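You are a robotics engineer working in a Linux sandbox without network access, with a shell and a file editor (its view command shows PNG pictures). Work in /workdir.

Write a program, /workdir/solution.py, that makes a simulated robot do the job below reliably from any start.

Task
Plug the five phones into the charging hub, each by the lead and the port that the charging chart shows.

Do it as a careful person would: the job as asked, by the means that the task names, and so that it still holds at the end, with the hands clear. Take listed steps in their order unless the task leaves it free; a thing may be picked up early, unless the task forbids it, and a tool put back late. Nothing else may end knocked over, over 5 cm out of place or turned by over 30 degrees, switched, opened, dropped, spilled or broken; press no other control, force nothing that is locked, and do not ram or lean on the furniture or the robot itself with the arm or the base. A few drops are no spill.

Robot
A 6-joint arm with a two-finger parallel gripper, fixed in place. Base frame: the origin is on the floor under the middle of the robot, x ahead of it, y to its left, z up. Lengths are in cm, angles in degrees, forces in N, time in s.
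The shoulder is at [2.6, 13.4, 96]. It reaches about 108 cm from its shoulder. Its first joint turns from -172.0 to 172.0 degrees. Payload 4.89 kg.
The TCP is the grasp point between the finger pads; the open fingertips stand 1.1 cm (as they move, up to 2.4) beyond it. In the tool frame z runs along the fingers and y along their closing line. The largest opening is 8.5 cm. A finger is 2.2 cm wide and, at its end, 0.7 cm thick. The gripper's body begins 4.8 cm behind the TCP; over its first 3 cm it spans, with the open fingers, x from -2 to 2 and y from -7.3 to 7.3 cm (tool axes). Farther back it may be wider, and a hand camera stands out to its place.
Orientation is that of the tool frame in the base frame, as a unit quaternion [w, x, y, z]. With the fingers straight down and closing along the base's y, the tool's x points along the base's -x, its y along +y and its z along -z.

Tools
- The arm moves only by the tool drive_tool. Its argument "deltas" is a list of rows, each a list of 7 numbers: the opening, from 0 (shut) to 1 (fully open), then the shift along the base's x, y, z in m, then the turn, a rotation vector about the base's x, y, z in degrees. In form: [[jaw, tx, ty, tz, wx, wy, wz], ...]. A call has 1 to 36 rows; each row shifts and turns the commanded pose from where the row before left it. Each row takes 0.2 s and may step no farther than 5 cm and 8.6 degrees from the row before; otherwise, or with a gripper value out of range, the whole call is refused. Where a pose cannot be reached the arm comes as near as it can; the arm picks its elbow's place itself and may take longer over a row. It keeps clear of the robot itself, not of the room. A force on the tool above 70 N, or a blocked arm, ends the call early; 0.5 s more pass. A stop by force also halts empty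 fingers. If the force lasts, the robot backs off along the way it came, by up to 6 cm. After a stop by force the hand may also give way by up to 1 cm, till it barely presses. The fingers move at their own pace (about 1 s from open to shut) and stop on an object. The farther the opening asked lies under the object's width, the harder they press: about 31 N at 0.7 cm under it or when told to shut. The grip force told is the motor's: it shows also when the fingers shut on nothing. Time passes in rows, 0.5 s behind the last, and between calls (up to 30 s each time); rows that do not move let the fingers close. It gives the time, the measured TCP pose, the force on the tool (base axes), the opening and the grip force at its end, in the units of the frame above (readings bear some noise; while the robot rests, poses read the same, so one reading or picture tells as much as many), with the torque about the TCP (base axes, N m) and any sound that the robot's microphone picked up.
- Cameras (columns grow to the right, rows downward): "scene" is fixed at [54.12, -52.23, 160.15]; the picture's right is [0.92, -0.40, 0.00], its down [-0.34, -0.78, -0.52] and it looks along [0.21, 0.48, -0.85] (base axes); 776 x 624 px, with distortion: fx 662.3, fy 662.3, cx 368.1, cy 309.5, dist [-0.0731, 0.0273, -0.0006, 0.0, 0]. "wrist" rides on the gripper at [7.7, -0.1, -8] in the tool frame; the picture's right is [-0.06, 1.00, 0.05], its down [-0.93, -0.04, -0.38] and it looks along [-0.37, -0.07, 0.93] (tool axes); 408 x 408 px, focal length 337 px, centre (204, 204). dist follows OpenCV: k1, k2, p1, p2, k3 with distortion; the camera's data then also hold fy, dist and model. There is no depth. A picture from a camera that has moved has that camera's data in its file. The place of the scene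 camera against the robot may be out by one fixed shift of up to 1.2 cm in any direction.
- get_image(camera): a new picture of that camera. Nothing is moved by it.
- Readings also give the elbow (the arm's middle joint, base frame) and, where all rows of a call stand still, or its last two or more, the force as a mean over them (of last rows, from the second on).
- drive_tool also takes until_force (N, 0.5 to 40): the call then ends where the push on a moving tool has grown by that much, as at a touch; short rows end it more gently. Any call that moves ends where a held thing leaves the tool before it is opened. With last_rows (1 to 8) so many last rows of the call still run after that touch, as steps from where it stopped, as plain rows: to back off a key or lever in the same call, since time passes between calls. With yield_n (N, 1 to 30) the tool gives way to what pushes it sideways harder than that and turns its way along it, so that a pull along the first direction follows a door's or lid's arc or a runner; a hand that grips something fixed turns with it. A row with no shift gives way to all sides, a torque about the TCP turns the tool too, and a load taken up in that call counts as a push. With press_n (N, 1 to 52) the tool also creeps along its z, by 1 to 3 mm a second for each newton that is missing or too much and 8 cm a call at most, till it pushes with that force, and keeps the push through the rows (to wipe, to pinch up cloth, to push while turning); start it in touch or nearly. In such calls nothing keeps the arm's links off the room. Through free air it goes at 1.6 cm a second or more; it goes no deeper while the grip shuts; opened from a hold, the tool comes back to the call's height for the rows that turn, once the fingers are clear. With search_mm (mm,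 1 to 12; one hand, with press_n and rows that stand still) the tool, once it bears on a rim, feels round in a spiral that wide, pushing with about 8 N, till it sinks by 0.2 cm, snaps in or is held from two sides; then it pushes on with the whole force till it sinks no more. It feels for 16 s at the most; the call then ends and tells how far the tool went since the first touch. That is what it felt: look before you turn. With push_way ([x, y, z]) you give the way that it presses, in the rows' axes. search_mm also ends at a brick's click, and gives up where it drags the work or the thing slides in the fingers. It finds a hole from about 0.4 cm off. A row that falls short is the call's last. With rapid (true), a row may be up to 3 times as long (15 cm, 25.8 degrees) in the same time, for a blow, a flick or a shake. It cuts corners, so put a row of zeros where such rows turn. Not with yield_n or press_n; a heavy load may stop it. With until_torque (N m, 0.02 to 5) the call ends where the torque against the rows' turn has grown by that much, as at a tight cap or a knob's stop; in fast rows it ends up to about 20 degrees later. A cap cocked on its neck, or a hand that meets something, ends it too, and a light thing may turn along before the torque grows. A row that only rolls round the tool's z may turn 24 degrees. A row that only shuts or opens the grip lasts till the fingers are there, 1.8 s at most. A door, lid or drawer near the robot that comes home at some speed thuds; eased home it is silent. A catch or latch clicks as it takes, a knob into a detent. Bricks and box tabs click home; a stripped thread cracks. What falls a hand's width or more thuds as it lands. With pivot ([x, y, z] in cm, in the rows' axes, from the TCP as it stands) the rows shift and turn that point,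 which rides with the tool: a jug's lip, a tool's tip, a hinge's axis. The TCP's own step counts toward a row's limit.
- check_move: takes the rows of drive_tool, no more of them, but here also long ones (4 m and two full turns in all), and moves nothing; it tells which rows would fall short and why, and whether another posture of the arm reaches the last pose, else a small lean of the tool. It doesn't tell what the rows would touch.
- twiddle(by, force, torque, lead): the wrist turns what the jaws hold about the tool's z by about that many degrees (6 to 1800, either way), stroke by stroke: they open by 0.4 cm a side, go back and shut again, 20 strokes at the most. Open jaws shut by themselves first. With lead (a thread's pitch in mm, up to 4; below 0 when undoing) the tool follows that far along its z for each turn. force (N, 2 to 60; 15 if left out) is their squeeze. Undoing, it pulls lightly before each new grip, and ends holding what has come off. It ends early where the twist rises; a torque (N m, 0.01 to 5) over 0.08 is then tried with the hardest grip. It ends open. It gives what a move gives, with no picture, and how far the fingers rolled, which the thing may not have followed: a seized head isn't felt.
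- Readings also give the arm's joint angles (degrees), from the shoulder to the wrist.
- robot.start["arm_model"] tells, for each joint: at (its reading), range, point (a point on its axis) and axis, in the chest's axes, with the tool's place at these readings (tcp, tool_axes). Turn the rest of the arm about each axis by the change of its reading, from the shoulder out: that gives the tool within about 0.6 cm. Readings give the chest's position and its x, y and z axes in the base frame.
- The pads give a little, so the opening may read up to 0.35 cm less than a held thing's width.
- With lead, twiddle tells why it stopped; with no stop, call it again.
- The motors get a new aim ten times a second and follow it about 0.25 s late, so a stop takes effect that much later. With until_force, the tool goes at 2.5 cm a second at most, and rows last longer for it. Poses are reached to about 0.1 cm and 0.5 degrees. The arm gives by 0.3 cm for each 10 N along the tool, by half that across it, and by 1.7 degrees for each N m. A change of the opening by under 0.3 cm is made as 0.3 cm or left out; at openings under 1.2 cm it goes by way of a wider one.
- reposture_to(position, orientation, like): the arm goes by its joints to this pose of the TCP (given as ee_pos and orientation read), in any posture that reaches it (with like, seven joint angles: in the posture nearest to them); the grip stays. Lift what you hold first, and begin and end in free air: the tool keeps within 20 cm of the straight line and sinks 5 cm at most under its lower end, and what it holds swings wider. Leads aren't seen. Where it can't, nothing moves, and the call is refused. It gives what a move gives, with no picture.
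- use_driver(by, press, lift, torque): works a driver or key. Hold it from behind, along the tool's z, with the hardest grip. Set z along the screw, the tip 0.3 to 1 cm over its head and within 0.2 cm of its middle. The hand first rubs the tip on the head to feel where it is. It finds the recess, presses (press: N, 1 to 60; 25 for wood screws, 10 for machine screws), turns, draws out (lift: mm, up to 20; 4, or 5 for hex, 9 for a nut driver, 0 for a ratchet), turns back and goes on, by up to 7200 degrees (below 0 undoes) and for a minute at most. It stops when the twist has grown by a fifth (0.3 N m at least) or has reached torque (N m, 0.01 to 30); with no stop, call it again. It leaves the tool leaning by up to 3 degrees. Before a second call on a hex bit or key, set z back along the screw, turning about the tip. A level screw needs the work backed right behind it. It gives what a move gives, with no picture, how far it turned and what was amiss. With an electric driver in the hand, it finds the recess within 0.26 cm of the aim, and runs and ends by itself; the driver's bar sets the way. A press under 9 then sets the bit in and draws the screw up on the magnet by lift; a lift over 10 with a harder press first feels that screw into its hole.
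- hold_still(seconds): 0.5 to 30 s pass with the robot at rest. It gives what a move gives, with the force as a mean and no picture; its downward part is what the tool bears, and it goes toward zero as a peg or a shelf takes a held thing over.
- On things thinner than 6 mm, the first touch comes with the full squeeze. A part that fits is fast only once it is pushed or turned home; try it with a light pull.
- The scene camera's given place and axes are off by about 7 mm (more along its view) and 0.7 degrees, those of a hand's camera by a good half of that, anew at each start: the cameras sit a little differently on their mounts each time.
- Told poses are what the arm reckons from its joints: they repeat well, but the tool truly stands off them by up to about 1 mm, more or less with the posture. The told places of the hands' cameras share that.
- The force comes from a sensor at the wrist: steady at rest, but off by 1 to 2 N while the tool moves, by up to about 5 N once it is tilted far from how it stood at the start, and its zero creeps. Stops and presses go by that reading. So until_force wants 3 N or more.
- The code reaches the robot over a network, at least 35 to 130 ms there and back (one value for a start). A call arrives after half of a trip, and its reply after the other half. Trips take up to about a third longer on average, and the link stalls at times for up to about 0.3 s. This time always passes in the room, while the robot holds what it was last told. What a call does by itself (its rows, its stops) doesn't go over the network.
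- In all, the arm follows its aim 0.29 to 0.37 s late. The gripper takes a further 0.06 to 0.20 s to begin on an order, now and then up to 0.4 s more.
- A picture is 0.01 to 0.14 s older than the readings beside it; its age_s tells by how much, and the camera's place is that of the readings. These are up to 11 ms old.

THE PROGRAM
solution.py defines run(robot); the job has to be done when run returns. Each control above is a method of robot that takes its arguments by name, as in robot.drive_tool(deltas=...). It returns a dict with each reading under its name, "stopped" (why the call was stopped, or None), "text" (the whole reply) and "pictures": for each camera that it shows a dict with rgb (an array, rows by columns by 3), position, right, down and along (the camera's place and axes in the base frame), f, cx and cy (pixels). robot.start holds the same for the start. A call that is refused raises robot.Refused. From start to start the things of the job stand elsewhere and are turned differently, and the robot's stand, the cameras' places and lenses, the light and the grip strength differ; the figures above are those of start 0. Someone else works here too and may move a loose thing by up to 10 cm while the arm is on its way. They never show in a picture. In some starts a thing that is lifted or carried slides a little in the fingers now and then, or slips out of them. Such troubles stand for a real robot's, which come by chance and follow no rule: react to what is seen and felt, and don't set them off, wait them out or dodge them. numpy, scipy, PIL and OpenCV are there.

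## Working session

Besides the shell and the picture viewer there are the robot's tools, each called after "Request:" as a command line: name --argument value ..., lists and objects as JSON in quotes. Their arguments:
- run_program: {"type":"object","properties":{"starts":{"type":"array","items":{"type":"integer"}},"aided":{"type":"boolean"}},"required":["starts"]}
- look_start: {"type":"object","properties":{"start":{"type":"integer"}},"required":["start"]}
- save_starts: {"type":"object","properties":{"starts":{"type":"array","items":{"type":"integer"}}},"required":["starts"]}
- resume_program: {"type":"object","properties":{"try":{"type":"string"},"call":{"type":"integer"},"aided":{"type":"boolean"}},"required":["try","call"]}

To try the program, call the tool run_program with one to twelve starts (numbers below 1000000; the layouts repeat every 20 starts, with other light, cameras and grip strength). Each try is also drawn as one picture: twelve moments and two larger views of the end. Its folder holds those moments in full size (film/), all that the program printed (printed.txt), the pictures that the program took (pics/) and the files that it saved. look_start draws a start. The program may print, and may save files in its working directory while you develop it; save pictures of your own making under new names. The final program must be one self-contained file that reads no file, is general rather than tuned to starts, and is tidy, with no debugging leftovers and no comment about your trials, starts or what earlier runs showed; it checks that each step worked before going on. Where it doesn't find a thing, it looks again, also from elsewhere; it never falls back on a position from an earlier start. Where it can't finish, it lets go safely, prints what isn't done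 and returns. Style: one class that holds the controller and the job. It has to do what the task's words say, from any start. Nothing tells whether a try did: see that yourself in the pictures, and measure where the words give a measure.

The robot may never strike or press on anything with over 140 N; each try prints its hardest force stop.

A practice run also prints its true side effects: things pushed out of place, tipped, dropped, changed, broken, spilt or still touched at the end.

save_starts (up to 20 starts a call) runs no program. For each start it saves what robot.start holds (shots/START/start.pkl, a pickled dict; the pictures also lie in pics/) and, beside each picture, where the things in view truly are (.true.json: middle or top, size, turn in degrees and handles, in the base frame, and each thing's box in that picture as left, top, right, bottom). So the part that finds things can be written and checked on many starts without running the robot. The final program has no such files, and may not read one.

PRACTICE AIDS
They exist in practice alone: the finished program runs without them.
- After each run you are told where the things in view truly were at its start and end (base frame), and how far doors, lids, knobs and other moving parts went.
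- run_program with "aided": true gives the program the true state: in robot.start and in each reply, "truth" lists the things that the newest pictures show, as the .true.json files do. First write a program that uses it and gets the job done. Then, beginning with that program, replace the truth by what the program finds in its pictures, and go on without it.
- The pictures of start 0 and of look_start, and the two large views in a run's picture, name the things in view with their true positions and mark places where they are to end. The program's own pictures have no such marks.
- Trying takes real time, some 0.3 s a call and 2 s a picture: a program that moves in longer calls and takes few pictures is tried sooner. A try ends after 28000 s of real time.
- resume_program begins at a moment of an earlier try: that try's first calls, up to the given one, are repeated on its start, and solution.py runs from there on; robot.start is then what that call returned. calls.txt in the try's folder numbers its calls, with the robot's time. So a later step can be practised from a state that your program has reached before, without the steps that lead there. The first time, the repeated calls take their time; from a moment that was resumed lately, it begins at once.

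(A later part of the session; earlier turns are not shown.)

```bash
cd /workdir && cat dev/tail.py && ls runs | tail -15 && cat runs/060_start9005/log.txt | tail -150
```

```text
import pickle, time, traceback
np.set_printoptions(precision=2, suppress=True, linewidth=200)
NAMES=['red','green','grey','black','orange']
def pname(e): return ('wide ' if e.kind=='hub' else 'small ')+NAMES[e.lead]+' plug'
def pack(v): return Record(**{**{k:x for k,x in vars(v).items() if k in ('focal','centre','axes','position')}, 'clear':np.packbits(v.clear) if v.clear is not None else None, 'png': cv2.imencode('.png',v.rgb.astype(np.uint8))[1]})
LOG=open('log.txt','w')
def P(*a): print(*a,file=LOG,flush=True)
LIMIT=2000; SNAP=False; SCAN=0
class Spy:
    def __init__(s,r): s.r=r; s.start=r.start; s.Refused=r.Refused; s.truth={}; s.n=0; s.moves=[]
    def get_image(s,**k):
        s.n+=1; x=s.r.get_image(**k); s.seen={t['name']:t for t in x.get('truth',[])}; s.truth.update(s.seen); return x
    def check_move(s,**k): s.n+=1; return s.r.check_move(**k)
    def drive_tool(s,**k):
        s.n+=1; x=s.r.drive_tool(**k); s.moves.append((s.n,{a:b for a,b in k.items() if a!='deltas'},np.sum(k['deltas'],0)[1:4]*100,{a:x.get(a) for a in ('time','ee_pos','ft_force','mean force','wrist_torque','grip_width','grip_force','heard','stopped')})); return x
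class Dev(ChargingJob):
    log=[]; tag='station'; step=0; events=[]; cur=None; verbose=None; before={}; expect=None; scans=0
    def look(self):
        v=super().look(); p=pack(v); p.truth=self.robot.seen; p.tcp=self.position; p.hand=self.hand; p.width=self.reading['grip_width']; self.log.append((self.tag,p)); return v
    def learn_job(self):
        super().learn_job(); P('t',self.reading['time'],'origin',self.origin,'yaw %.2f'%self.yaw,'sides',[round(self.side_of(e.port)) for e in self.ends])
    def survey(self,*a,**k):
        self.step+=1; self.tag=f'survey{self.step}'; r=super().survey(*a,**k)
        for e in self.ends:
            t=self.robot.truth.get(pname(e))
            if not e.seated and (e.plug is None or t and np.linalg.norm(e.plug.centre-t['centre'])>.8): P('  SURVEY?',self.step,pname(e),e.plug and (e.plug.centre,round(e.plug.score,2)),t and (t['centre'],t['tilt'],t['foot_top_z']))
        for k,t in self.before.items():
            u=self.robot.truth[k]; d=np.linalg.norm(np.subtract(u['centre'],t['centre']))
            if d>(0.25 if t['centre'][2]>self.table+3 else 3): P('  !!DISTURBED' if t['centre'][2]>self.table+3 else '  moved',k,round(d,1),u['tilt'])
        self.before={}
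        if self.expect:
            e,c=self.expect; t=self.robot.truth.get(pname(e)); self.expect=None
            if t: P('  laid cost %.1f bend %d'%(c.cost,c.yaws[-1]-self.yaw),'side %.0f depth %.0f'%(self.side_of(c.points[-1]),self.depth_of(c.points[-1])),'off',((t['centre']-c.points[-1])@axes_of((c.yaws[-1],0,0))).round(1),'yaw',round(wrap(t['yaw']-90-c.yaws[-1])),t['tilt'],'h %.1f'%np.ptp(t['foot_top_z']))
        return r
    def attend(self,end,park):
        if self.reading['time']>LIMIT: raise RuntimeError('dev time limit')
        self.sub=0; P(f'#{self.step} t={self.reading["time"]:.0f} call={self.robot.n}',NAMES[end.lead],'PARK' if park else ''); n=sum(e.seated for e in self.ends)
        self.before={k:t for k,t in self.robot.truth.items() if 'plug' in k and NAMES[end.lead] not in k}; self.expect=None
        super().attend(end,park)
        if sum(e.seated for e in self.ends)==n: P('  NOT SEATED')
    def inspect(self,end):
        self.sub+=1; st=self.step*10+self.sub; self.tag=f'close{st}'; self.ev=Record(step=st,name=pname(end),seated=[e.seated for e in self.ends],plugs=[e.plug for e in self.ends],table=self.table,scene=None,grasp=None); self.events.append(self.ev)
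        r=super().inspect(end); P(' ',st,pname(end),'side %.1f depth %.1f yaw %.0f'%(self.side_of(end.plug.centre),self.depth_of(end.plug.centre),end.plug.turn[0]),'' if r else '!!UNSEEN','!!TWIN' if r and r.end is not end else '')
        if r: r.st=st
        return r
    def choose_grasp(self,scene,*a):
        g=super().choose_grasp(scene,*a); p=scene.plug; t=self.robot.truth.get(pname(scene.end)); self.ev.scene=Record(**{k:v for k,v in vars(scene).items() if k!='end'}); self.ev.grasp=g
        P('  fit z %.2f'%(p.centre[2]-self.table),p.turn.round(),'sup %.2f sw %.2f'%(p.support,p.swell),t and (p.centre-t['centre'],round(wrap(p.turn[0]-t['yaw']-90)),t['tilt']),'|',g and 'shift %.2f skew %d pitch %d open %.2f cost %.1f %s'%((g.tips-p.centre)@heading(p.turn[0]),wrap(g.turn[0]-p.turn[0]),g.turn[1],g.opening,g.cost,' '.join(k for k,x in (('SHALLOW',g.shallow),('LOOSE',not g.firm),('SWEEP',g.entry is not None)) if x)))
        return g
    def choose_end(self,end):
        s,g=super().choose_end(end)
        if s: self.cur=s.end; self.tag=f'hand{s.st}'
        return s,g
    def take(self,g,*a):
        t=self.table; r=super().take(g,*a); self.look(); P('  take',pname(self.cur),r,'w',self.reading['grip_width'],'F',self.reading['grip_force'],'tips %.2f dtable %.2f'%(self.position[2]-2.4-self.table,self.table-t)); return r
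    def seat_for(self,scene,roll):
        r=super().seat_for(scene,roll)
        if roll or abs(scene.tilt)>2 or scene.raised>.1 or not r: P('  !!SEAT roll',roll,'tilt %.0f raised %.2f'%(scene.tilt,scene.raised),r and r[1])
        return r
    def topple(self,roll):
        self.look(); t=self.robot.seen.get(pname(self.cur)); P('  !!TOPPLE h',roll,t and np.ptp(t['foot_top_z']).round(1)); super().topple(roll)
    def snap(self,name):
        x=self.robot.get_image(camera='scene'); cv2.imwrite(f'sc{self.step}{name}.jpg',np.asarray(x['pictures']['scene']['rgb'])[...,::-1]); t=self.robot.seen.get(pname(self.cur.mate)); return t and ((t['centre']-self.position).round(1),t['tilt'])
    def back_out(self,*a):
        p=self.aim; super().back_out(*a); d=np.linalg.norm(self.aim-p)
        if d>0.01: P('  !!BACK %.1f'%d)
    def draw_out(self,*a):
        n=len(self.robot.moves); r=super().draw_out(*a); f=np.array([m[3]['mean force'] for m in self.robot.moves[n+2:] if m[3]['mean force'] is not None]); P('  draw' if r else '  !!draw',round(self.turn[1]),np.array([np.linalg.norm(f[i]-np.median(f[:i+1],axis=0)) for i in range(1,len(f))]).round(1),SNAP and self.snap('a')); return r
    def lay_out(self,c,w):
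        r=super().lay_out(c,w); self.expect=(self.cur.mate,c); SNAP and self.snap('b'); return r
    def intruth(self,tag):
        self.look(); t=self.robot.seen.get(pname(self.cur))
        if t: P('  !! ' if abs(t['tilt']-90)>6 else '   ',tag,t['yaw'],(t['centre']-self.position)@self.hand,t['tilt'],'to home',(t['centre']-self.cur.home.centre)@axes_of((self.yaw,0,0)))
    def push_home(self,end,seat,*a,**k):
        self.intruth('held'); self.scans+=1
        if self.scans<=SCAN:
            turn=a[0]; mouth=seat-TIPS[end.kind][0]*self.ahead; self.move(mouth-0.7*self.ahead,turn,until_force=8); self.snapped=False
            for name,ax in (('z',UP),('y',self.left)):
                out=[]
                for d in (-.25,-.2,-.15,-.1,-.05,0,.05,.1,.15,.2,.25):
                    self.move_exactly(mouth+d*ax-.3*self.ahead,turn); self.move(seat+d*ax,stride=.05,until_force=3.5); out.append('%.2f'%((self.position-mouth)@self.ahead))
                    if self.snapped: P('  scan snapped',name,*out); return True
                    self.move(mouth+d*ax-.3*self.ahead,turn,stride=.5)
                P('  scan',name,*out)
        self.verbose=seat; r=super().push_home(end,seat,*a,**k); self.verbose=None; self.intruth('after'); return r
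    def move(self,*a,**k):
        r=super().move(*a,**k); x=self.reading; lim={a:b for a,b in k.items() if a in ('until_force','press_n','search_mm')}
        if self.verbose is not None and lim: P('     ',*lim.values(),(self.position-self.verbose)@axes_of((self.yaw,0,0)),x['ft_force'],x.get('heard'),'w',x['grip_width'])
        elif (not r and lim.get('until_force',9)!=3.5) or x.get('heard'): P('  MOVE',r,self.robot.n,x['ee_pos'],x['ft_force'],x.get('heard'),(x['stopped'] or '')[11:75])
        return r
    def check_ports(self):
        self.tag=f'check{self.step}'; self.outs=[]; r=super().check_ports(); P('  CHECK' if r else '  !!CHECK',*self.outs); return r
    def press_in(self,end,*a):
        r=super().press_in(end,*a); P('  !!PRESS_IN',pname(end),*a,r); return r
    def stuck(self,end):
        v,self.verbose=self.verbose,None; r=super().stuck(end); self.verbose=v
        if r: P('  !!STUCK')
        return r
    def sighted(self,end,views,spot):
        p=super().sighted(end,views,spot); r=p and (end.home.centre-p.centre)@self.ahead; t=self.robot.truth.get(pname(end)); self.outs.append('%s%d %s/%s'%(end.kind[0],end.lead,'None' if r is None else '%.2f'%r,t and '%.2f'%((end.home.centre-t['centre'])@self.ahead))); return p
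    def find_port_again(self,end):
        t=self.tag; self.tag='port'; p=end.port; super().find_port_again(end); self.tag=t; P('  port moved',end.port-p)
def run(robot):
    j=Dev(Spy(robot))
    try: j.work(); j.withdraw()
    except Exception: P(traceback.format_exc()); print('EXC')
    print('seated',sum(e.seated for e in j.ends),'steps',len(j.events))
    pickle.dump(dict(log=j.log,events=j.events,origin=j.origin,yaw=j.yaw,ends=j.ends,leads=j.leads,table=j.table,eye=pack(j.eye),moves=j.robot.moves),open('data.pkl','wb'))
057_start8014
058_start8032
059_start8014
060_start8014
060_start8032
060_start9001
060_start9002
060_start9003
060_start9005
060_start9006
060_start9007
060_start9012
060_start9014
060_start9015
060_start9017
t 65.5 origin [86.85  0.97 77.48] yaw -3.39 sides [7, -15, 4, 23, 0, -31, -4, 14, -7, -23]
#1 t=77 call=88 orange 
  11 wide orange plug side 24.3 depth 8.6 yaw 52  
  fit z 0.48 [50.  1. -1.] sup 0.92 sw -0.02 (array([-0.02, -0.  , -0.04]), 1, 90) | shift -0.20 skew 0 pitch 0 open 2.50 cost 0.0 
  take wide orange plug True w 1.68 F 28.5 tips 0.11 dtable 0.03
  draw 68 [0.3 0.2 0.3 0.4 0.2 0.2 0.1 0.2 0.2 0.3 0.3 0.2] False
    held -93.0 [ 0.12  0.03 -2.09] 94 to home [-1.65 -0.15  0.21]
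      7 [-0.46 -0.04 -0.08] [0.4, -0.1, -0.8] None w 1.72
      22 [ 0.06 -0.03 -0.02] [-1.1, -0.1, -0.2] snap w 1.68
    after -93.0 [ 0.16 -0.01 -2.13] 93 to home [ 0.05 -0.05 -0.09]
  laid cost 0.9 bend 120 side -37 depth 14 off [ 2.9 -1.3  0.4] yaw -15 88 h 0.9
#2 t=188 call=166 orange 
  21 small orange plug side -34.0 depth 14.3 yaw -75  
  fit z 0.29 [-78.  -3.   7.] sup 0.91 sw -0.03 (array([-0.01, -0.02, -0.1 ]), 0, 88) | shift -0.20 skew 0 pitch 0 open 2.05 cost 0.0 
  take small orange plug True w 1.2 F 28.7 tips 0.07 dtable 0.04
    held -94.0 [ 0.12 -0.03 -2.05] 88 to home [-1.52 -0.03 -0.01]
      7 [-0.4 -0.   0.1] [1.1, -0.5, 1.9] None w 1.2
      13 [ 0.07 -0.02  0.13] [-0.2, -0.3, 3.4] snap w 1.2
    after -93.0 [ 0.14 -0.03 -2.13] 88 to home [-0.02 -0.04  0.09]
#3 t=252 call=220 green 
  31 wide green plug side 9.0 depth 8.3 yaw -8  
  fit z 0.48 [-10.  -5.   2.] sup 0.92 sw -0.04 (array([-0.01,  0.02,  0.03]), 0, 89) | shift -0.91 skew 0 pitch 0 open 2.15 cost 1.3 
  take wide green plug True w 1.72 F 28.8 tips 0.11 dtable -0.04
  draw 68 [0.3 0.2 0.1 0.3 0.3 0.4 0.3 0.3 0.3 0.5 0.4 0.4] False
    held -93.0 [ 0.95  0.02 -2.05] 93 to home [-1.59 -0.03  0.12]
      7 [-0.44 -0.03 -0.01] [1.7, 0.2, -0.3] None w 1.68
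      22 [-0.02 -0.04 -0.03] [-4.1, 0.3, 1.0] snap w 1.68
    after -93.0 [ 0.96 -0.   -2.08] 92 to home [ 0.02 -0.04 -0.08]
  laid cost 0.7 bend -120 side 31 depth 16 off [5.2 0.8 0.4] yaw -170 90 h 0.8
#4 t=356 call=299 green 
  41 small green plug side 26.0 depth 18.1 yaw 68  
  fit z 0.37 [67. -1. -5.] sup 0.92 sw -0.06 (array([-0.02,  0.19, -0.02]), -180, 90) | shift -0.20 skew 0 pitch 0 open 2.05 cost 0.0 
  take small green plug True w 1.2 F 28.1 tips 0.11 dtable 0.01
    held 87.0 [ 0.16 -0.05 -2.18] 90 to home [-1.57 -0.05 -0.08]
      7 [-0.21 -0.06  0.02] [-0.3, 0.5, -0.5] None w 1.2
      13 [ 0.17 -0.01  0.04] [-1.5, 0.6, -1.3] snap w 1.2
    after 87.0 [ 0.11 -0.03 -2.15] 90 to home [ 0.03 -0.05  0.02]
#5 t=417 call=351 red PARK
  51 wide red plug side -1.8 depth 5.9 yaw -22  
  fit z 0.44 [-23.  -2.  -4.] sup 0.91 sw -0.01 (array([-0.03,  0.04, -0.04]), 1, 90) | shift -0.20 skew 0 pitch 0 open 2.50 cost 0.0 
  take wide red plug True w 1.68 F 29.0 tips 0.10 dtable 0.00
  draw 68 [0.2 0.2 0.1 0.3 0.2 0.2 0.3 0.2 0.1 0.2 0.2 0.3] False
  NOT SEATED
  laid cost 0.1 bend 90 side -4 depth 26 off [ 3.2 -0.9  0.4] yaw -10 90 h 0.8
#6 t=516 call=417 black 
  61 wide black plug side -17.3 depth 9.0 yaw -15  
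  fit z 0.37 [-13.  -3.  -0.] sup 0.74 sw -0.01 (array([-0.07,  0.02, -0.11]), 1, 90) | shift -3.57 skew 1 pitch 0 open 1.25 cost 4.3 LOOSE
  62 small black plug side -19.2 depth 8.2 yaw -8  
  fit z 0.32 [-13.  -3.   4.] sup 0.68 sw -0.04 (array([ 0.12,  0.04, -0.06]), 0, 90) | shift 2.48 skew 0 pitch 0 open 1.65 cost 4.8 LOOSE
  take wide black plug True w 0.28 F 29.1 tips 0.13 dtable 0.01
  draw 68 [0.2 0.2 0.2 0.1 0.3 0.5 0.2 0.1 0.4 0.  0.2 0.2] False
  NOT SEATED
  SURVEY? 7 wide black plug (array([75.75, -2.63, 73.88]), np.float64(0.84)) ([75.6, -2.7, 74.7], 64, [72.9, 76.5])
  laid cost 1.2 bend -120 side 25 depth 17 off [7.  0.9 0.4] yaw -162 90 h 0.8
#7 t=629 call=501 black 
  71 wide black plug side -4.2 depth 10.9 yaw -8  
  fit z 0.96 [-11. -16.   5.] sup 0.52 sw -0.05 (array([ 0.05,  0.11, -0.41]), 23, 64) | shift -0.40 skew 0 pitch 0 open 2.50 cost 0.0 
  take wide black plug True w 1.8 F 28.6 tips 0.12 dtable -0.04
  draw 68 [0.2 0.6 0.2 0.5 0.3 0.3 0.2 0.1 0.1 0.4 0.2 0.1] False
  MOVE False 556 [72.58, -1.69, 76.08] [-1.1, -0.3, 0.8] None row 10: the force on the tool changed by as much as was asked; t
  NOT SEATED
  laid cost 1.1 bend -120 side 25 depth 17 off [11.2  2.2  0.4] yaw -147 90 h 0.8
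#8 t=733 call=574 black 
  81 small black plug side 14.3 depth 20.6 yaw 90  
  fit z 0.39 [90. -1. -0.] sup 0.91 sw -0.04 (array([-0.02,  0.1 , -0.02]), 180, 90) | shift -0.20 skew 0 pitch 0 open 2.05 cost 0.0 
  take small black plug True w 1.2 F 28.6 tips 0.11 dtable 0.04
  draw 68 [0.1 0.3 0.3 0.3 0.2 0.2 0.2 0.4 0.1 0.2 0.2 0.1] False
    held 87.0 [ 0.01 -0.01 -2.19] 90 to home [-1.62 -0.    0.14]
      7 [-0.17 -0.04  0.04] [-1.1, 0.3, -1.2] None w 1.2
      13 [0.14 0.01 0.04] [-2.2, 0.7, -1.1] snap w 1.2
    after 87.0 [ 0.01 -0.01 -2.13] 89 to home [-0.02 -0.01  0.04]
  laid cost 1.4 bend 100 side -17 depth 25 off [ 9.1 -1.3  0.9] yaw -107 90 h 1.7
#9 t=838 call=644 black 
  91 wide black plug side -7.5 depth 25.1 yaw -180  
  fit z 0.98 [-177.    0.    9.] sup 0.53 sw -0.08 (array([-0.11,  0.22,  0.11]), 13, 90) | shift -0.20 skew 0 pitch 0 open 2.50 cost 0.0 
  take wide black plug True w 0.92 F 29.2 tips 0.11 dtable -0.03
  !!TOPPLE h -90.0 1.7
  MOVE False 682 [62.55, -8.3, 76.81] [-1.2, 0.2, -0.9] None row 13: the force on the tool changed by as much as was asked; t
  NOT SEATED
#10 t=911 call=700 black 
  101 wide black plug side -8.5 depth 24.8 yaw -180  
  fit z 0.84 [-180.   -1.    5.] sup 0.46 sw -0.11 (array([-0.15,  0.25, -0.06]), 176, 90) | shift -0.20 skew 0 pitch 0 open 2.50 cost 0.0 
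  take wide black plug True w 0.88 F 28.9 tips 0.10 dtable 0.03
  !!TOPPLE h 90.0 1.8
  MOVE False 738 [58.76, -11.16, 77.47] [-1.3, 0.3, -0.2] None row 10: the force on the tool changed by as much as was asked; t
  NOT SEATED
#11 t=983 call=756 black 
  111 wide black plug side -12.2 depth 27.0 yaw -158  
  fit z 0.58 [-158.   -3.   -2.] sup 0.54 sw -0.17 (array([-0.21, -0.14, -0.29]), -179, 90) | shift -0.20 skew 0 pitch 0 open 2.50 cost 0.0 
  take wide black plug True w 0.88 F 28.9 tips 0.08 dtable -0.03
  !!TOPPLE h 90.0 3.1
  MOVE False 794 [59.54, -12.66, 77.61] [0.3, -0.3, 1.9] None row 10: the force on the tool changed by as much as was asked; t
  NOT SEATED
#12 t=1056 call=812 black 
  121 wide black plug side -14.8 depth 26.5 yaw -98  
  fit z 0.48 [-102.   -3.    2.] sup 0.47 sw -0.13 (array([ 0.21,  0.07, -0.42]), -90, 87) | shift -0.20 skew 0 pitch 0 open 2.50 cost 0.0 
  take wide black plug True w 0.88 F 28.1 tips 0.12 dtable 0.02
  !!TOPPLE h -90.0 2.2
  NOT SEATED
#13 t=1129 call=869 black 
  131 wide black plug side -9.5 depth 25.5 yaw -128  
  fit z 0.85 [-126.   -3.   12.] sup 0.42 sw -0.14 (array([-0.16, -0.15, -0.03]), -89, 89) | shift -0.20 skew 0 pitch 0 open 2.50 cost 0.0 
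  take wide black plug True w 0.92 F 28.6 tips 0.06 dtable 0.00
  !!TOPPLE h 90.0 2.2
  NOT SEATED
#14 t=1202 call=926 red 
  141 small red plug side -1.2 depth 25.8 yaw -105  
  fit z 0.42 [-103.   -1.   -8.] sup 0.92 sw -0.06 (array([-0.09, -0.12,  0.04]), 0, 90) | shift -0.20 skew 0 pitch 0 open 2.05 cost 0.0 
  take small red plug True w 1.2 F 28.7 tips 0.09 dtable 0.01
  draw 68 [0.1 0.3 0.2 0.3 0.1 0.2 0.3 0.4 0.5 0.3 0.5 0.2] False
    held -93.0 [-0.02  0.03 -2.16] 94 to home [-1.66  0.1   0.15]
      7 [-0.16 -0.05 -0.04] [-0.9, 0.5, -0.7] None w 1.2
      13 [ 0.18 -0.03 -0.01] [-1.5, 0.3, -0.8] snap w 1.2
    after -93.0 [-0.04  0.03 -2.15] 94 to home [-0.05 -0.01 -0.05]
  laid cost 0.1 bend -90 side 21 depth 25 off [2.6 1.3 0.5] yaw 9 87 h 1.1
#15 t=1312 call=999 red 
  151 wide red plug side 18.6 depth 24.2 yaw 98  
  fit z 0.52 [95. -7. -1.] sup 0.90 sw -0.01 (array([ 0.02, -0.02,  0.05]), -1, 87) | shift -0.24 skew 0 pitch 0 open 2.50 cost 0.0 
  take wide red plug True w 1.72 F 28.8 tips 0.11 dtable -0.02
  !!SEAT roll 0 tilt -3 raised 0.00 [-3.4   3.13 -0.08]
    held -93.0 [ 0.19 -0.03 -2.02] 90 to home [-1.59 -0.03 -0.08]
      7 [-0.9  -0.02  0.  ] [-1.2, -0.2, -1.0] None w 1.68
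      7 [-0.46 -0.05  0.01] [0.2, 0.2, -1.8] None w 1.68
      22 [ 0.07 -0.05  0.04] [-2.3, 0.1, -1.3] snap w 1.68
    after -93.0 [ 0.21  0.01 -2.  ] 90 to home [ 0.02 -0.04  0.02]
#16 t=1388 call=1063 grey 
  161 wide grey plug side -23.8 depth 16.5 yaw -38  
  fit z 0.37 [-35.  -2.   1.] sup 0.97 sw -0.03 (array([-0.02, -0.01, -0.12]), 0, 90) | shift -0.20 skew 0 pitch 0 open 2.50 cost 0.0 
  take wide grey plug True w 1.68 F 28.6 tips 0.08 dtable 0.01
  draw 68 [0.3 0.2 0.3 0.2 0.1 0.3 0.1 0.4 0.2 0.1 0.1 0.4] False
    held -93.0 [ 0.26 -0.05 -1.99] 90 to home [-1.68  0.06  0.12]
      7 [-0.65 -0.03  0.07] [-1.5, 0.8, -1.1] None w 1.68
      22 [-0.01 -0.04  0.05] [-4.8, 1.8, 2.8] snap w 1.68
    after -93.0 [ 0.22 -0.01 -2.06] 90 to home [ 0.03 -0.04  0.02]
  laid cost 0.1 bend 90 side -36 depth 26 off [ 4.3 -1.1  0.4] yaw -3 90 h 0.8
#17 t=1494 call=1135 grey 
  171 small grey plug side -32.1 depth 25.3 yaw -98  
  fit z 0.38 [-96.  -0.   0.] sup 0.97 sw -0.08 (array([-0.1 , -0.06, -0.  ]), 0, 90) | shift -0.20 skew 0 pitch 0 open 2.05 cost 0.0 
  take small grey plug True w 1.2 F 28.4 tips 0.12 dtable 0.00
    held -93.0 [ 0.07 -0.05 -2.14] 90 to home [-1.56 -0.09  0.04]
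      7 [-0.22 -0.    0.04] [-0.2, 0.7, -0.6] None w 1.2
      13 [ 0.19 -0.02  0.03] [-2.2, 0.8, -0.8] snap w 1.2
    after -93.0 [ 0.04 -0.07 -2.13] 90 to home [ 0.04 -0.09  0.04]
  CHECK h0 0.06/-0.02 p0 -0.08/0.05 h1 0.07/-0.02 p1 -0.12/-0.03 h2 0.03/-0.03 p2 -0.12/-0.04 p3 -0.06/0.02 h4 0.05/-0.05 p4 -0.03/0.02
```

```bash
cd /workdir && sed -n 195,215p src/75_handling.py && cat src/50_motion.py src/70_job.py
```

```text
        """The hand's pose that sets the plug just taken in its port; None if there is no room for it."""
        size, lying = BODIES[scene.end.kind], axes_of((turn_of(self.hand)[0], scene.tilt, 0)) @ axes_of((0, 0, roll))
        height = max(size[2] / 2 + scene.raised, np.abs(lying[2]) @ size / 2)
        held = (self.on_table(scene.plug.centre, height) - self.position) @ self.hand * [1, 0, 1]
        hand = axes_of(scene.end.home.turn) @ lying.T @ self.hand
        place, turn = scene.end.home.centre - hand @ held, turn_of(hand)
        fingers = hand_points(place - FINGER_REACH * hand[:, 2] - 0.35 * self.ahead, turn, self.grip_width + 0.3)
        wrist = place + 25 * hand[:, 2]
        return (place, turn) if self.room_round(fingers) > 0 and self.past_row(wrist) < SIDE_ROOM else None

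    def press(self, place, turn, force):
        """Pushes towards a place with up to a force, and eases off again."""
        if self.move(place, turn, stride=0.2, until_force=force):
            self.move(self.position)

    def push_home(self, end, seat, turn):
        """Feels for the port with the held plug's tip and pushes it in; tells whether it went home."""
        width, mouth = self.grip_width, seat - TIPS[end.kind][0] * self.ahead
        self.snapped = False
        for aside, rise in PROBES:
            shift = aside * self.left + rise * UP


# ---------------------------------------------------------------- the controller and the job

class ChargingJob:
    def __init__(self, robot):
        self.robot = robot
        self.reading = robot.start
        self.aim, self.turn = self.position, turn_of(self.hand)
        self.opening = FULL_OPENING
        self.snapped = self.popped = False
        self.mount_error = np.zeros(6)
        self.eye = self.as_seen_from_hand(self.make_view(robot.start["pictures"]["wrist"]))
        self.origin = self.ahead = self.left = self.yaw = self.table = None
        self.rightmost = self.leftmost = self.plan = None
        self.leads, self.ends, self.last_taken = [], [], []

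    # ------------------------------------------------------------ moving

    @property
    def position(self):
        return np.array(self.reading["ee_pos"], float)

    @property
    def hand(self):
        """The measured axes of the hand: ahead, left and up."""
        w, x, y, z = self.reading["orientation"]
        return Rotation.from_quat([x, y, z, w]).as_matrix() @ FINGERS_DOWN

    @property
    def grip_width(self):
        return self.reading["grip_width"]

    @property
    def force(self):
        return np.array(self.reading.get("mean force", self.reading["ft_force"]), float)

    def poses_to(self, place, turn, stride, swing=8.0):
        """Poses in even steps from the commanded one to another, with turns that never wrap round."""
        count = np.ceil(max(1, np.linalg.norm(place - self.aim) / stride, np.abs(turn - self.turn).sum() / swing))
        return np.linspace([*self.aim, *self.turn], [*place, *turn], int(count) + 1)

    def rows_through(self, poses):
        return [[self.opening / FULL_OPENING, *((after[:3] - before[:3]) / 100).tolist(),
                 *Rotation.from_matrix(axes_of(after[3:]) @ axes_of(before[3:]).T).as_rotvec(degrees=True).tolist()]
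                for before, after in zip(poses, poses[1:])]

    def drive(self, poses, **limits):
        """Drives through poses, one a row; tells whether nothing stopped or hindered the arm."""
        rows, place, turn = self.rows_through(poses), poses[-1][:3], poses[-1][3:]
        for first in range(0, len(rows), 36):
            self.reading = self.robot.drive_tool(deltas=rows[first:first + 36], **limits)
            self.snapped |= "snap" in str(self.reading.get("heard"))
            self.popped |= "pop" in str(self.reading.get("heard"))
            if self.reading["stopped"]:
                break
        give = 0.04 * np.linalg.norm(self.force)
        twist = wrap(turn_of(self.hand) - turn)
        arrived = (not self.reading["stopped"] and np.linalg.norm(self.position - place) < 0.4 + give
                   and np.abs(twist).max() < 1.5 + 2 * give)
        self.aim, self.turn = (place, turn) if arrived else (self.position, self.measured_turn())
        return arrived

    def move(self, place=None, turn=None, opening=None, stride=4.5, rest=0, **limits):
        """Drives straight to a pose, and rests there for some rows."""
        place = self.aim if place is None else np.array(place, float)
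        turn = self.turn if turn is None else np.array(turn, float)
        if opening is not None:
            self.opening = float(np.clip(opening, 0, FULL_OPENING))
        poses = self.poses_to(place, turn, stride)
        return self.drive([*poses] + [poses[-1]] * rest, **limits)

    def glide(self, stops):
        """Drives through (place, turn) pairs in one sweep, so smoothly that a hanging lead doesn't swing."""
        poses = np.array([[*self.aim, *self.turn]] + [[*place, *turn] for place, turn in stops])
        legs = np.diff(poses, axis=0)
        way = np.cumsum([0, *np.maximum(np.linalg.norm(legs[:, :3], axis=1), np.abs(legs[:, 3:]).sum(1) / 1.8) + 1e-6])
        count = int(np.ceil(max(min(way[-1] / 2.2, 29), way[-1] / 4.6)))
        pace = np.convolve(np.ones(count), np.ones(7))
        marks = np.cumsum([0, *pace, 0]) / pace.sum() * way[-1]
        return self.drive(np.stack([np.interp(marks, way, column) for column in poses.T], 1))

    def measured_turn(self):
        turn = turn_of(self.hand)
        turn[0] = self.unwound(turn[0], self.position)
        return turn

    @staticmethod
    def unwound(yaw, place):
        """The same yaw, counted from the middle of the last joint's range at that place."""
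        middle = bearing(place) - 10
        return middle + wrap(yaw - middle)

    def move_exactly(self, place, turn=None, stride=2.0):
        """Moves through free air and takes out what the arm misses its aim by."""
        if not self.move(place, turn, stride=stride, rest=1):
            return False
        place, turn = self.aim, self.turn
        for _ in range(3):
            miss, twist = place - self.position, wrap(turn - turn_of(self.hand))
            if np.abs(miss).max() < 0.035 and np.abs(twist).max() < 0.5:
                break
            if not self.move(place + 0.8 * miss, turn + 0.8 * twist, rest=1):
                return False
            self.aim, self.turn = place, turn
        return True

    def reaches(self, place, turn):
        """Whether the arm gets to a pose with a little to spare, both outwards and inwards."""
        spare = 1.5 * heading(bearing(place))
        poses = [*self.poses_to(place + spare, np.array(turn, float), 100.0, 45.0), np.r_[place - spare, turn]]
        try:
            return "would fall short" not in self.robot.check_move(deltas=self.rows_through(poses))
        except self.robot.Refused:
            return False

    def leaning(self, place, yaw):
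        """The hand's turn at a high place: upright, or leaning back as far as the arm's reach calls for."""
        outward = heading(bearing(place) - yaw)[:2]
        return [yaw, *next((lean for lean in (0, 15, 30) if self.reaches(place, [yaw, *lean * outward])), 45) * outward]

    def travel(self, place, turn, opening=None):
        """Goes to a pose by way of a height that clears the hub and the leads."""
        safe = self.table + CLEAR_HEIGHT
        if self.aim[2] < safe - 0.5:
            self.move([*self.aim[:2], safe])
        if place[2] < safe - 0.5:
            self.move([*place[:2], safe], turn, opening)
        return self.move(place, turn, opening, rest=2)

    # ------------------------------------------------------------ looking

    def make_view(self, picture):
        rgb = np.asarray(picture["rgb"], np.float32)
        focal = np.array([picture["f"], picture.get("fy", picture["f"])], float)
        centre = np.array([picture["cx"], picture["cy"]], float)
        if picture.get("dist") is not None:
            lens = np.array([[focal[0], 0, centre[0]], [0, focal[1], centre[1]], [0, 0, 1]])
            rgb = cv2.undistort(rgb, lens, np.array(picture["dist"], float))
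        axes = np.array([picture["right"], picture["down"], picture["along"]], float)
        return remounted(Record(rgb=rgb, focal=focal, centre=centre, axes=axes, clear=None,
                                position=np.array(picture["position"], float)), self.mount_error)

    def as_seen_from_hand(self, view):
        """The view with its camera's place and axes told in the hand's frame."""
        return changed(view, position=(view.position - self.position) @ self.hand, axes=view.axes @ self.hand)

    def look(self):
        """A picture from the hand camera, with a mask of where the fingers leave it clear."""
        view = self.make_view(self.robot.get_image(camera="wrist")["pictures"]["wrist"])
        clear = np.zeros(view.rgb.shape[:2], np.uint8)
        clear[2:-2, 2:-2] = 1
        half = self.grip_width / 2
        tip = FINGER_REACH - 1.25 * (2 * half / FULL_OPENING) ** 3
        for side in (-1, 1):
            for box in ([(-1.2, 1.2), (half - 0.1, half + 0.9), (-tip - 0.1, 3)],
                        [(-1.2, 1.2), (half, half + 1.7), (0.7 - tip, 3)],
                        [(-2, 2), (half, 7.5), (3.2 - tip, 5)]):
                corners = project(self.eye, np.array(list(itertools.product(*box))) * [1, side, 1])
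                cv2.fillConvexPoly(clear, cv2.convexHull(corners.astype(np.int32)), 0)
        view.clear = clear > 0
        return view

    def look_at(self, target, distance, tilt, yaw=0.0, roll=0.0, lean=None):
        """Looks at a point along a line `tilt` from the vertical, or flatter if out of reach.

        The point shows `lean` from the fingers' direction, by default in the picture's middle.
        """
        if lean is None:
            lean = np.degrees(np.arctan2(self.eye.axes[2, 0], -self.eye.axes[2, 2]))
        sight = np.array([np.sin(np.radians(lean)), self.eye.axes[2, 1], -np.cos(np.radians(lean))])
        for flatter in range(0, 42, 6):
            turn = (self.yaw + yaw, tilt + flatter - lean, roll)
            place = target - axes_of(turn) @ (self.eye.position + distance * sight)
            if self.reaches(place, turn):
                break
        self.travel(place, turn, FULL_OPENING)
        return self.look()

    # ------------------------------------------------------------ finding the plugs

    def learn_job(self):
        """Lists the ten ends of the leads, each with the port that it belongs in."""
        hub, ports, colours = self.find_station()
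        self.leads, phones = self.read_chart(colours)
        for lead, phone in enumerate(phones):
            for kind, port in (("hub", hub[lead]), ("phone", ports[phone])):
                home = Record(lead=lead, kind=kind, centre=port - BODIES[kind][0] / 2 * self.ahead,
                              turn=np.array([self.yaw, 0, 0]))
                self.ends.append(Record(lead=lead, kind=kind, port=port, home=home, plug=None, seated=False,
                                        checked=False, tangled=False, tries=0, slid=0, failed_grasps=[]))
            self.ends[-1].mate, self.ends[-2].mate = self.ends[-2:]
        self.rightmost, *_, self.leftmost = sorted(self.side_of(end.port) for end in self.ends)

    def side_of(self, points):
        return (points - self.origin) @ self.left

    def past_row(self, point):
        """How far a point lies to the side of the row's outermost ports."""
        return max(self.side_of(point) - self.leftmost, self.rightmost - self.side_of(point))

    def depth_of(self, points):
        """How far points lie in front of the faces of the hub and the phones."""
        ports = np.array(sorted((end.port for end in self.ends), key=self.side_of))
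        return np.interp(self.side_of(points), self.side_of(ports), ports @ self.ahead) - points @ self.ahead

    def on_table(self, point, height=0.0):
        return np.array([point[0], point[1], self.table + height])

    def before_row(self, side, depth, height=0.0):
        """A place in front of the row, by how far it lies to the left of the hub and out from it."""
        return self.on_table(self.origin + side * self.left - depth * self.ahead, height)

    def room_round(self, points):
        """The least distance of some points from the hub, the phones and the plugs in them."""
        offsets = (points[:, None] - [end.port for end in self.ends]) @ axes_of((self.yaw, 0, 0))
        beyond = np.stack([-offsets[..., 0], np.abs(offsets[..., 1]), offsets[..., 2]], -1)
        casings = [(0, *SURROUNDS[end.kind]) for end in self.ends]
        plugs = [end.seated * (BODIES[end.kind] * [1, 0.5, 0.5] + [SLEEVE[0] + 0.6, 0, 0]) for end in self.ends]
        return min((beyond - casings).max(-1).min(), (beyond - plugs).max(-1).min())

    def look_for_leads(self, spot, distance, tilt=0):
        """A picture of the table, with each lead's share in its pixels."""
        too_far = max(0, self.past_row(spot) - SIDE_ROOM) * np.sign(self.side_of(spot))
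        view = self.look_at(spot - too_far * self.left, distance, tilt, lean=18)
        pixels = np.dstack(np.indices(view.clear.shape)[::-1])
        depth, depth_above = (self.depth_of(on_level(view, pixels, self.table + height)) for height in (0, 7))
        view.open = view.clear & (depth > -0.5) & (depth_above > 0.1) & (depth < 45)
        view.shares = lead_shares(view, self.leads, view.focal[0] / distance)
        return view

    def without_seated(self, views):
        """The views with the plugs that are in their ports masked out."""
        for view in views:
            view.open = view.open & ~plug_mask(view, [end.home for end in self.ends if end.seated], 0.25)
            view.shares = view.shares * view.open
        return views

    def candidates(self, end):
        """The places in the plan where an end's plug may lie, best first; those far out count less."""
        plugs = spot_plugs(self.plan, end.lead, end.kind)
        plugs = [plug for plug in plugs if self.past_row(plug.centre) < SIDE_ROOM + 5]
        for plug in plugs:
            astray = max(self.past_row(plug.centre) - 9, self.depth_of(plug.centre) - STRIP_DEPTH)
            plug.score -= 0.25 * ramp(astray, 0, 5)
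        return sorted(plugs, key=lambda plug: -plug.score)

    def survey(self, shift=0.0):
        """Looks over the table in front of the row and notes where each loose plug lies.

        A lead that has gone far without being taken counts as tangled with the one last taken.
        """
        stops = np.linspace(self.rightmost - 2 - shift, self.leftmost + 5, 5)
        if self.side_of(self.aim) > stops.mean():
            stops = stops[::-1]
        views = self.without_seated([self.look_for_leads(self.before_row(side, 15 + shift), 38) for side in stops])
        self.plan = plan_of(views, self.before_row(stops.mean(), 15 + shift, 0.55), 24, np.ptp(stops) / 2 + 18)
        for lead in range(COUNT):
            ends = [end for end in self.ends if end.lead == lead and not end.seated]
            plugs = best_pairing([self.candidates(end) for end in ends])
            if ends and all(plug and end.plug and apart(plug, end.plug) > 15 for end, plug in zip(ends, plugs)):
                for end in ends + self.last_taken:
                    end.tangled = True
            for end, plug in zip(ends, plugs):
                end.plug = plug

    def fitted(self, views, plug):
        """A plug fitted to close views; a pale one also from farther back, for its metal tip looks like its body."""
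        if tone_of(self.leads[plug.lead]) != "pale":
            return fit_plug(views, plug, top_only=False)
        behind = changed(plug, centre=plug.centre - TIPS[plug.kind][0] * heading(plug.turn[0]))
        fits = [fit_plug(views, start, top_only=True) for start in (plug, behind)]
        return max(fits, key=lambda fit: fit.support - 2 * abs(fit.swell))

    def plugs_near(self, views, spot):
        """The loose plugs round a spot, fitted to close views where these show them well."""
        plan, plugs = plan_of(views, spot + 0.55 * UP, 12, 12), []
        for lead in range(COUNT):
            known = [end.plug for end in self.ends if end.lead == lead and end.plug and not end.seated
                     and np.linalg.norm(end.plug.centre - spot) < 9]
            choices = [[plug for plug in spot_plugs(plan, lead, old.kind) if apart(plug, old) < 4] for old in known]
            for old, plug in zip(known, best_pairing(choices)):
                plug = plug and self.fitted(views, plug)
                plugs.append(plug if plug and plug.support > 0.4 else old)
        return plugs

    def inspect(self, end):
        """Looks closely at a loose plug; gives it with what lies and hangs round it, or None."""
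        spot = self.on_table(end.plug.centre)
        inward = -np.sign(self.side_of(spot))
        inner = any(inward * (self.side_of(spot) - self.side_of(other.port)) > -2 for other in self.ends)
        views = self.without_seated([self.look_for_leads(spot + inward * side * self.left, 22.5, tilt)
                                     for tilt, side in ((0, 0), (6, 7.5), (30, 3.5), (12, -6 if inner else -2))])
        plugs = self.plugs_near(views, spot)
        plug = next(plug for plug in plugs if (plug.lead, plug.kind) == (end.lead, end.kind))
        if plug is end.plug:
            return None
        others = np.reshape([plug_points(other) for other in plugs if other is not plug], (-1, 3))
        if not end.mate.seated:
            twin = self.fitted(views, changed(plug, kind=end.mate.kind))
            if twin.support > plug.support and abs(twin.swell) < abs(plug.swell):
                end, plug = end.mate, twin
        cords = cord_points(views, self.leads, plugs, spot - 1.5 * heading(plug.turn[0]))
        from_own = np.linalg.norm((cords[:, None] - plug.cord) * [1, 1, 0.3], axis=2).min(1)
        cords = cords[from_own > 0.33]
        lying = cords[:, 2] < self.table + 0.55
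        raised = plug.centre[2] - self.table - BODIES[plug.kind][2] / 2
        return Record(end=end, plug=plug, others=others, lying=cords[lying], hanging=cords[~lying],
                      tilt=plug.turn[1] * ramp(abs(plug.turn[1]), 5, 10), raised=raised * ramp(raised, 0.12, 0.25),
                      skim=max(1.0, raised + BODIES[plug.kind][2]) + 0.02)
```

```bash
cd /workdir && cat src/40_clutter.py && cat dev/mkresume.py && ls dev && cat dev/b4.py && cat dev/pv.py && cat dev/sv.py
```

```text
# ---------------------------------------------------------------- cords and room for the fingers

def cord_points(views, leads, plugs, middle):
    """Points on the middle lines of the cords that lie or hang round a spot of the table."""
    heights, step = np.arange(CORD_WIDTH / 2, 5.5, 0.15), 0.125
    grid = lattice(middle, heading(0), steps(7.5, step), heading(90), steps(7.5, step))
    points = grid + heights[:, None, None, None] * UP
    pixels = [project(view, points).astype(np.float32).reshape(-1, len(grid), 2) for view in views]
    low, found = (heights < 0.9)[:, None, None], []

    def lift(image, where):
        return cv2.remap(image.astype(np.float32), where, None, cv2.INTER_LINEAR).reshape(points.shape[:3])

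    covered = [lift(plug_mask(view, plugs, 0.05), where) > 0.5 for view, where in zip(views, pixels)]
    for lead, colour in enumerate(leads):
        own = [plug for plug in plugs if plug.lead == lead]
        least, total, count = 1.0, 0.0, 0
        for view, where, behind_plug in zip(views, pixels, covered):
            free = view.open & ~plug_mask(view, own, 0.1)
            share = ramp(view.shares[lead], 0.5, 0.9) if tone_of(colour) == "dark" else view.shares[lead]
            blur = 0.13 * view.focal[0] / np.linalg.norm(view.position - middle)
            seen = lift(cv2.GaussianBlur(share * free, (0, 0), blur), where)
            known = (lift(free, where) > 0.5) & ~(behind_plug & low)
            least, total, count = np.minimum(least, np.where(known, seen, 1)), total + seen * known, count + known
        strength = np.where((least > 0.25) & (count >= 2), total / (count + 0.3), 0)
        ridge = strength > np.maximum(0.3, 0.95 * ndimage.maximum_filter(strength, (13, 5, 5)))
        labels, _ = ndimage.label(ndimage.maximum_filter(ridge, 5))
        long = [label for label, (_, rows, columns) in enumerate(ndimage.find_objects(labels), 1)
                if np.hypot(rows.stop - rows.start - 4, columns.stop - columns.start - 4) * step > 1.6]
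        found += [points[ridge & (labels == label)] for label in long]
    return np.vstack([np.zeros((0, 3))] + [cord for cord in found
                                           if all(outside_plug(plug, cord).max() > 0.6 for plug in plugs)])


def hand_points(tips, turn, opening):
    """Points on the outer edges of the fingers and their links, for a place of the fingertips' middle."""
    edges = np.concatenate([np.linspace(low, high, 6) for edge in FINGER_EDGES for low, high in zip(edge, edge[1:])])
    edges = edges + [0, opening / 2, 0]
    return tips + np.concatenate([edges * [x, y, 1] for x in (-1, 1) for y in (-1, 1)]) @ axes_of(turn).T


def gap_to(points, tips, yaw, opening):
    """How far, seen from above, the nearest point keeps off the fingertips and the space between them."""
    offsets = points - tips
    return np.maximum(np.abs(offsets @ heading(yaw)) - FINGER_HALF_WIDTH,
                      np.abs(offsets @ heading(yaw + 90)) - opening / 2 - FINGER_THICKNESS).min(initial=9.0)


def grips_on(plug):
    """Where the fingers can take a plug; only a `firm` grip lets them push it home."""
    body = BODIES[plug.kind]
    past_body = body[0] / 2 + FINGER_HALF_WIDTH + 0.15
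    places = [(shift, body, cost) for shift, cost in ((-0.2, 0), (-0.55, 0.3), (0, 0.4), (-0.9, 0.8), (-1.25, 1.6),
                                                      (-1.7, 4), (0.6, 4), (1.1, 4), (1.6, 4.1))]
    places += [(-past_body, SLEEVE, 4.3), (past_body, TIPS[plug.kind], 4.6)]
    grips = [Record(spot=plug.centre + shift * heading(plug.turn[0]), yaw=plug.turn[0], width=size[1], height=size[2],
                    cost=cost, firm=cost < 4) for shift, size, cost in places]
    return grips + [Record(spot=plug.cord[at], yaw=bearing(plug.cord[at - 2] - plug.cord[at + 2]), width=CORD_WIDTH,
                           height=CORD_WIDTH, cost=4.2 + 0.01 * at ** 2, firm=False) for at in (3, 6, 9, 12, 15)]


def likely_course(one, other):
    """Roughly where a cord will run between its two plugs."""
    ends = [plug.centre - 2 * heading(plug.turn[0]) for plug in (one, other)]
    along = np.linspace(0, 1, 40)[:, None]
    for bulge in np.arange(3, 34, 1.5):
        pulls = [end - bulge * heading(plug.turn[0]) for end, plug in zip(ends, (one, other))]
        course = ((1 - along) ** 3 * ends[0] + 3 * along * (1 - along) ** 2 * pulls[0]
                  + 3 * along ** 2 * (1 - along) * pulls[1] + along ** 3 * ends[1])
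        if np.linalg.norm(np.diff(course, axis=0), axis=1).sum() > CORD_LENGTH:
            break
    return course


def first_to_plug(ends, depth_of):
    """An end of the lead to attend to next, and whether that lead is only to be moved out of the way.

    The leads are plugged in the order in which cords once laid cover the loose plugs least.
    One that is tangled with a lead just begun is pulled off it while that still has a free end.
    """
    loose = [end for end in ends if end.plug and not end.seated and end.tries < MOST_TRIES]
    begun = [end for end in loose if end.mate.seated]
    tangled = [end for end in loose if end.tangled and end.tries + end.mate.tries < 4 and not end.mate.seated]
    if begun and tangled:
        return tangled[0], True
    if begun or not loose:
        return min(begun, key=lambda end: end.tries, default=None), False
    centres = np.array([end.plug.centre for end in loose])
    necks = centres - 3.5 * heading([end.plug.turn[0] for end in loose])
    leads, laid = np.array([end.lead for end in loose]), sorted({end.lead for end in ends if end.seated})
    courses = np.array([likely_course(end.home, end.mate.home) for end in ends if end.kind == "hub"])
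    gaps = np.linalg.norm((courses[:, :, None, None] - [centres, necks])[..., :2], axis=4).min((1, 2))
    covers = ramp(gaps, 7, 2) * (1 + 3 * ramp(depth_of(centres), 9, 3))

    def buried(lead, cords):
        return (gaps[cords][:, leads == lead] < 3.5).any(0).all()

    def trouble(order):
        total = 0.0
        for place, lead in enumerate(order):
            cords = laid + list(order[:place])
            cover = covers[cords][:, leads == lead].sum(0)
            total += min(cover.min() + 0.4 * cover.mean(), 2) + (3 + 0.3 * place) * buried(lead, cords)
            total -= 0.2 * place * max(0, sum(end.tries for end in loose if end.lead == lead) - 3)
        return total

    first, *later = min(itertools.permutations(set(leads)), key=trouble)
    for end in loose:
        if (end.lead in later and end.tries + end.mate.tries < 3 and buried(end.lead, laid + [first])
                and gaps[first, leads == end.lead].min() < 3.5):
            return end, True
    return next(end for end in loose if end.lead == first), False
# usage: mkresume.py body.py run:step ...   -> dev/tail_r.py
from lib import *
import base64,re
S={}
for a in sys.argv[2:]:
    r,st=a.split(':'); D=load(r); st=int(st)
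    call=int(re.search(rf'^#{st} t=\d+ call=(\d+)',open(f'/workdir/runs/{r}/log.txt').read(),re.M)[1])
    ev=next(e for e in D.events if e.step//10==st)
    t=float(open(f'/workdir/runs/{r}/calls.txt').read().splitlines()[call-1].split()[1])
    S[t]=dict(origin=D.origin,yaw=D.yaw,table=ev.table,leads=D.leads,eye=(D.eye.position,D.eye.axes),ends=[(e.lead,e.kind,e.port,s) for e,s in zip(D.ends,ev.seated)])
    print(r,'call',call)
tail=open('/workdir/dev/tail.py').read()
tail=tail[:tail.index('def run(')]
tail+=f'STATES=pickle.loads(__import__("base64").b64decode({base64.b64encode(pickle.dumps(S))!r}))\n'+'''
class Res(Dev):
    S=None
    def make_view(self,p):
        v=super().make_view(p)
        if self.S: v.position=self.position+self.hand@self.eye.position; v.axes=self.eye.axes@self.hand.T
        return v
    def find_station(self):
        S=self.S=STATES[min(STATES,key=lambda t:abs(t-self.robot.start['time']))]
        self.set_front(S['origin'],heading(S['yaw']+90)); self.table=S['table']; self.eye.position,self.eye.axes=S['eye']; self.turn=self.measured_turn()
        return [e[2] for e in S['ends'][::2]],[e[2] for e in S['ends'][1::2]],None
    def read_chart(self,c): return self.S['leads'],range(5)
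    def learn_job(self):
        if self.ends: return
        super().learn_job()
        for e,s in zip(self.ends,self.S['ends']): e.seated=s[3]
def run(robot):
    j=Res(Spy(robot))
    try: j.learn_job(); body(j)
    except Exception: P(traceback.format_exc()); print('EXC')
    pickle.dump(dict(log=j.log,events=j.events,origin=j.origin,yaw=j.yaw,ends=j.ends,leads=j.leads,table=j.table,eye=pack(j.eye),moves=j.robot.moves),open('data.pkl','wb'))
'''+open(sys.argv[1]).read()
open('/workdir/dev/tail_r.py','w').write(tail)
b1.py
b2.py
b3.py
b4.py
ba0.py
ba1.py
base.py
brief.py
cal0.pkl
collect.py
ed.py
ev.py
exp.py
hand.pkl
hv.py
lib.py
mkresume.py
mont.py
mv.py
odd.sh
pv.py
sv.py
t1.py
t10.py
t11.py
t2.py
t3.py
t4.py
t5.py
t6.py
t7.py
t8.py
t9.py
tail.py
tail_r.py
tail_x.py
def body(j):
    n=sum(e.seated for e in j.ends)
    for k in range(6):
        j.survey(); e,p=first_to_plug(j.ends,j.depth_of)
        if not e or sum(e.seated for e in j.ends)>n: break
        j.attend(e,p)
# usage: pv.py run a-b [skip] : the program's own pictures between two calls
import sys,glob,cv2,json,numpy as np
from lib import label,mont
r=sys.argv[1]; a,b=map(int,sys.argv[2].split('-')); skip=int(sys.argv[3]) if len(sys.argv)>3 else 1
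T=[(int(l.split()[0]),l.split()[1]) for l in open(f'/workdir/runs/{r}/calls.txt') if 'get_image' in l]
fs=[f for n,f in sorted((int(f.split('/')[-1].split('_')[0]),f) for f in glob.glob(f'/workdir/runs/{r}/pics/*.png')) if n>0]
print(len(T),len(fs)); fs=fs[len(fs)-len(T):]
ims=[label(cv2.resize(cv2.imread(f)[::-1,::-1],(240,240),interpolation=cv2.INTER_AREA),f'{n} {t}') for (n,t),f in zip(T,fs) if a<=n<=b][::skip]
print(len(ims)); mont(ims,6)
from lib import *
# top view mosaics of surveys: run:step ...
def top(D,step,size=7):
    vs=V(D,f'survey{step}'); a,l=heading(D.yaw),heading(D.yaw+90)
    pts=lattice(np.r_[D.origin[:2],D.table+.5],-l,np.arange(-44,48,1/size),-a,np.arange(-3,34,1/size)); best=np.zeros(pts.shape[:2]); im=np.zeros(pts.shape,np.float32)
    for v in vs:
        w=in_sight(v,pts)/np.linalg.norm(pts-v.position,axis=2); m=w>best; im[m]=sample(v,pts)[m]; best=np.maximum(best,w)
    return bgr(im)
if __name__=='__main__':
    ims=[]
    for a in sys.argv[1:]:
        r,st=a.split(':'); D=load(r)
        ims+=[label(top(D,int(s)),f'{r} {s}') for s in st.split(',')]
    mont(ims,2)
```

```bash
cd /workdir && python3 dev/sv.py 060_start9005:6,7,8,9,10,11,12,13
```

```text
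(no output)
```

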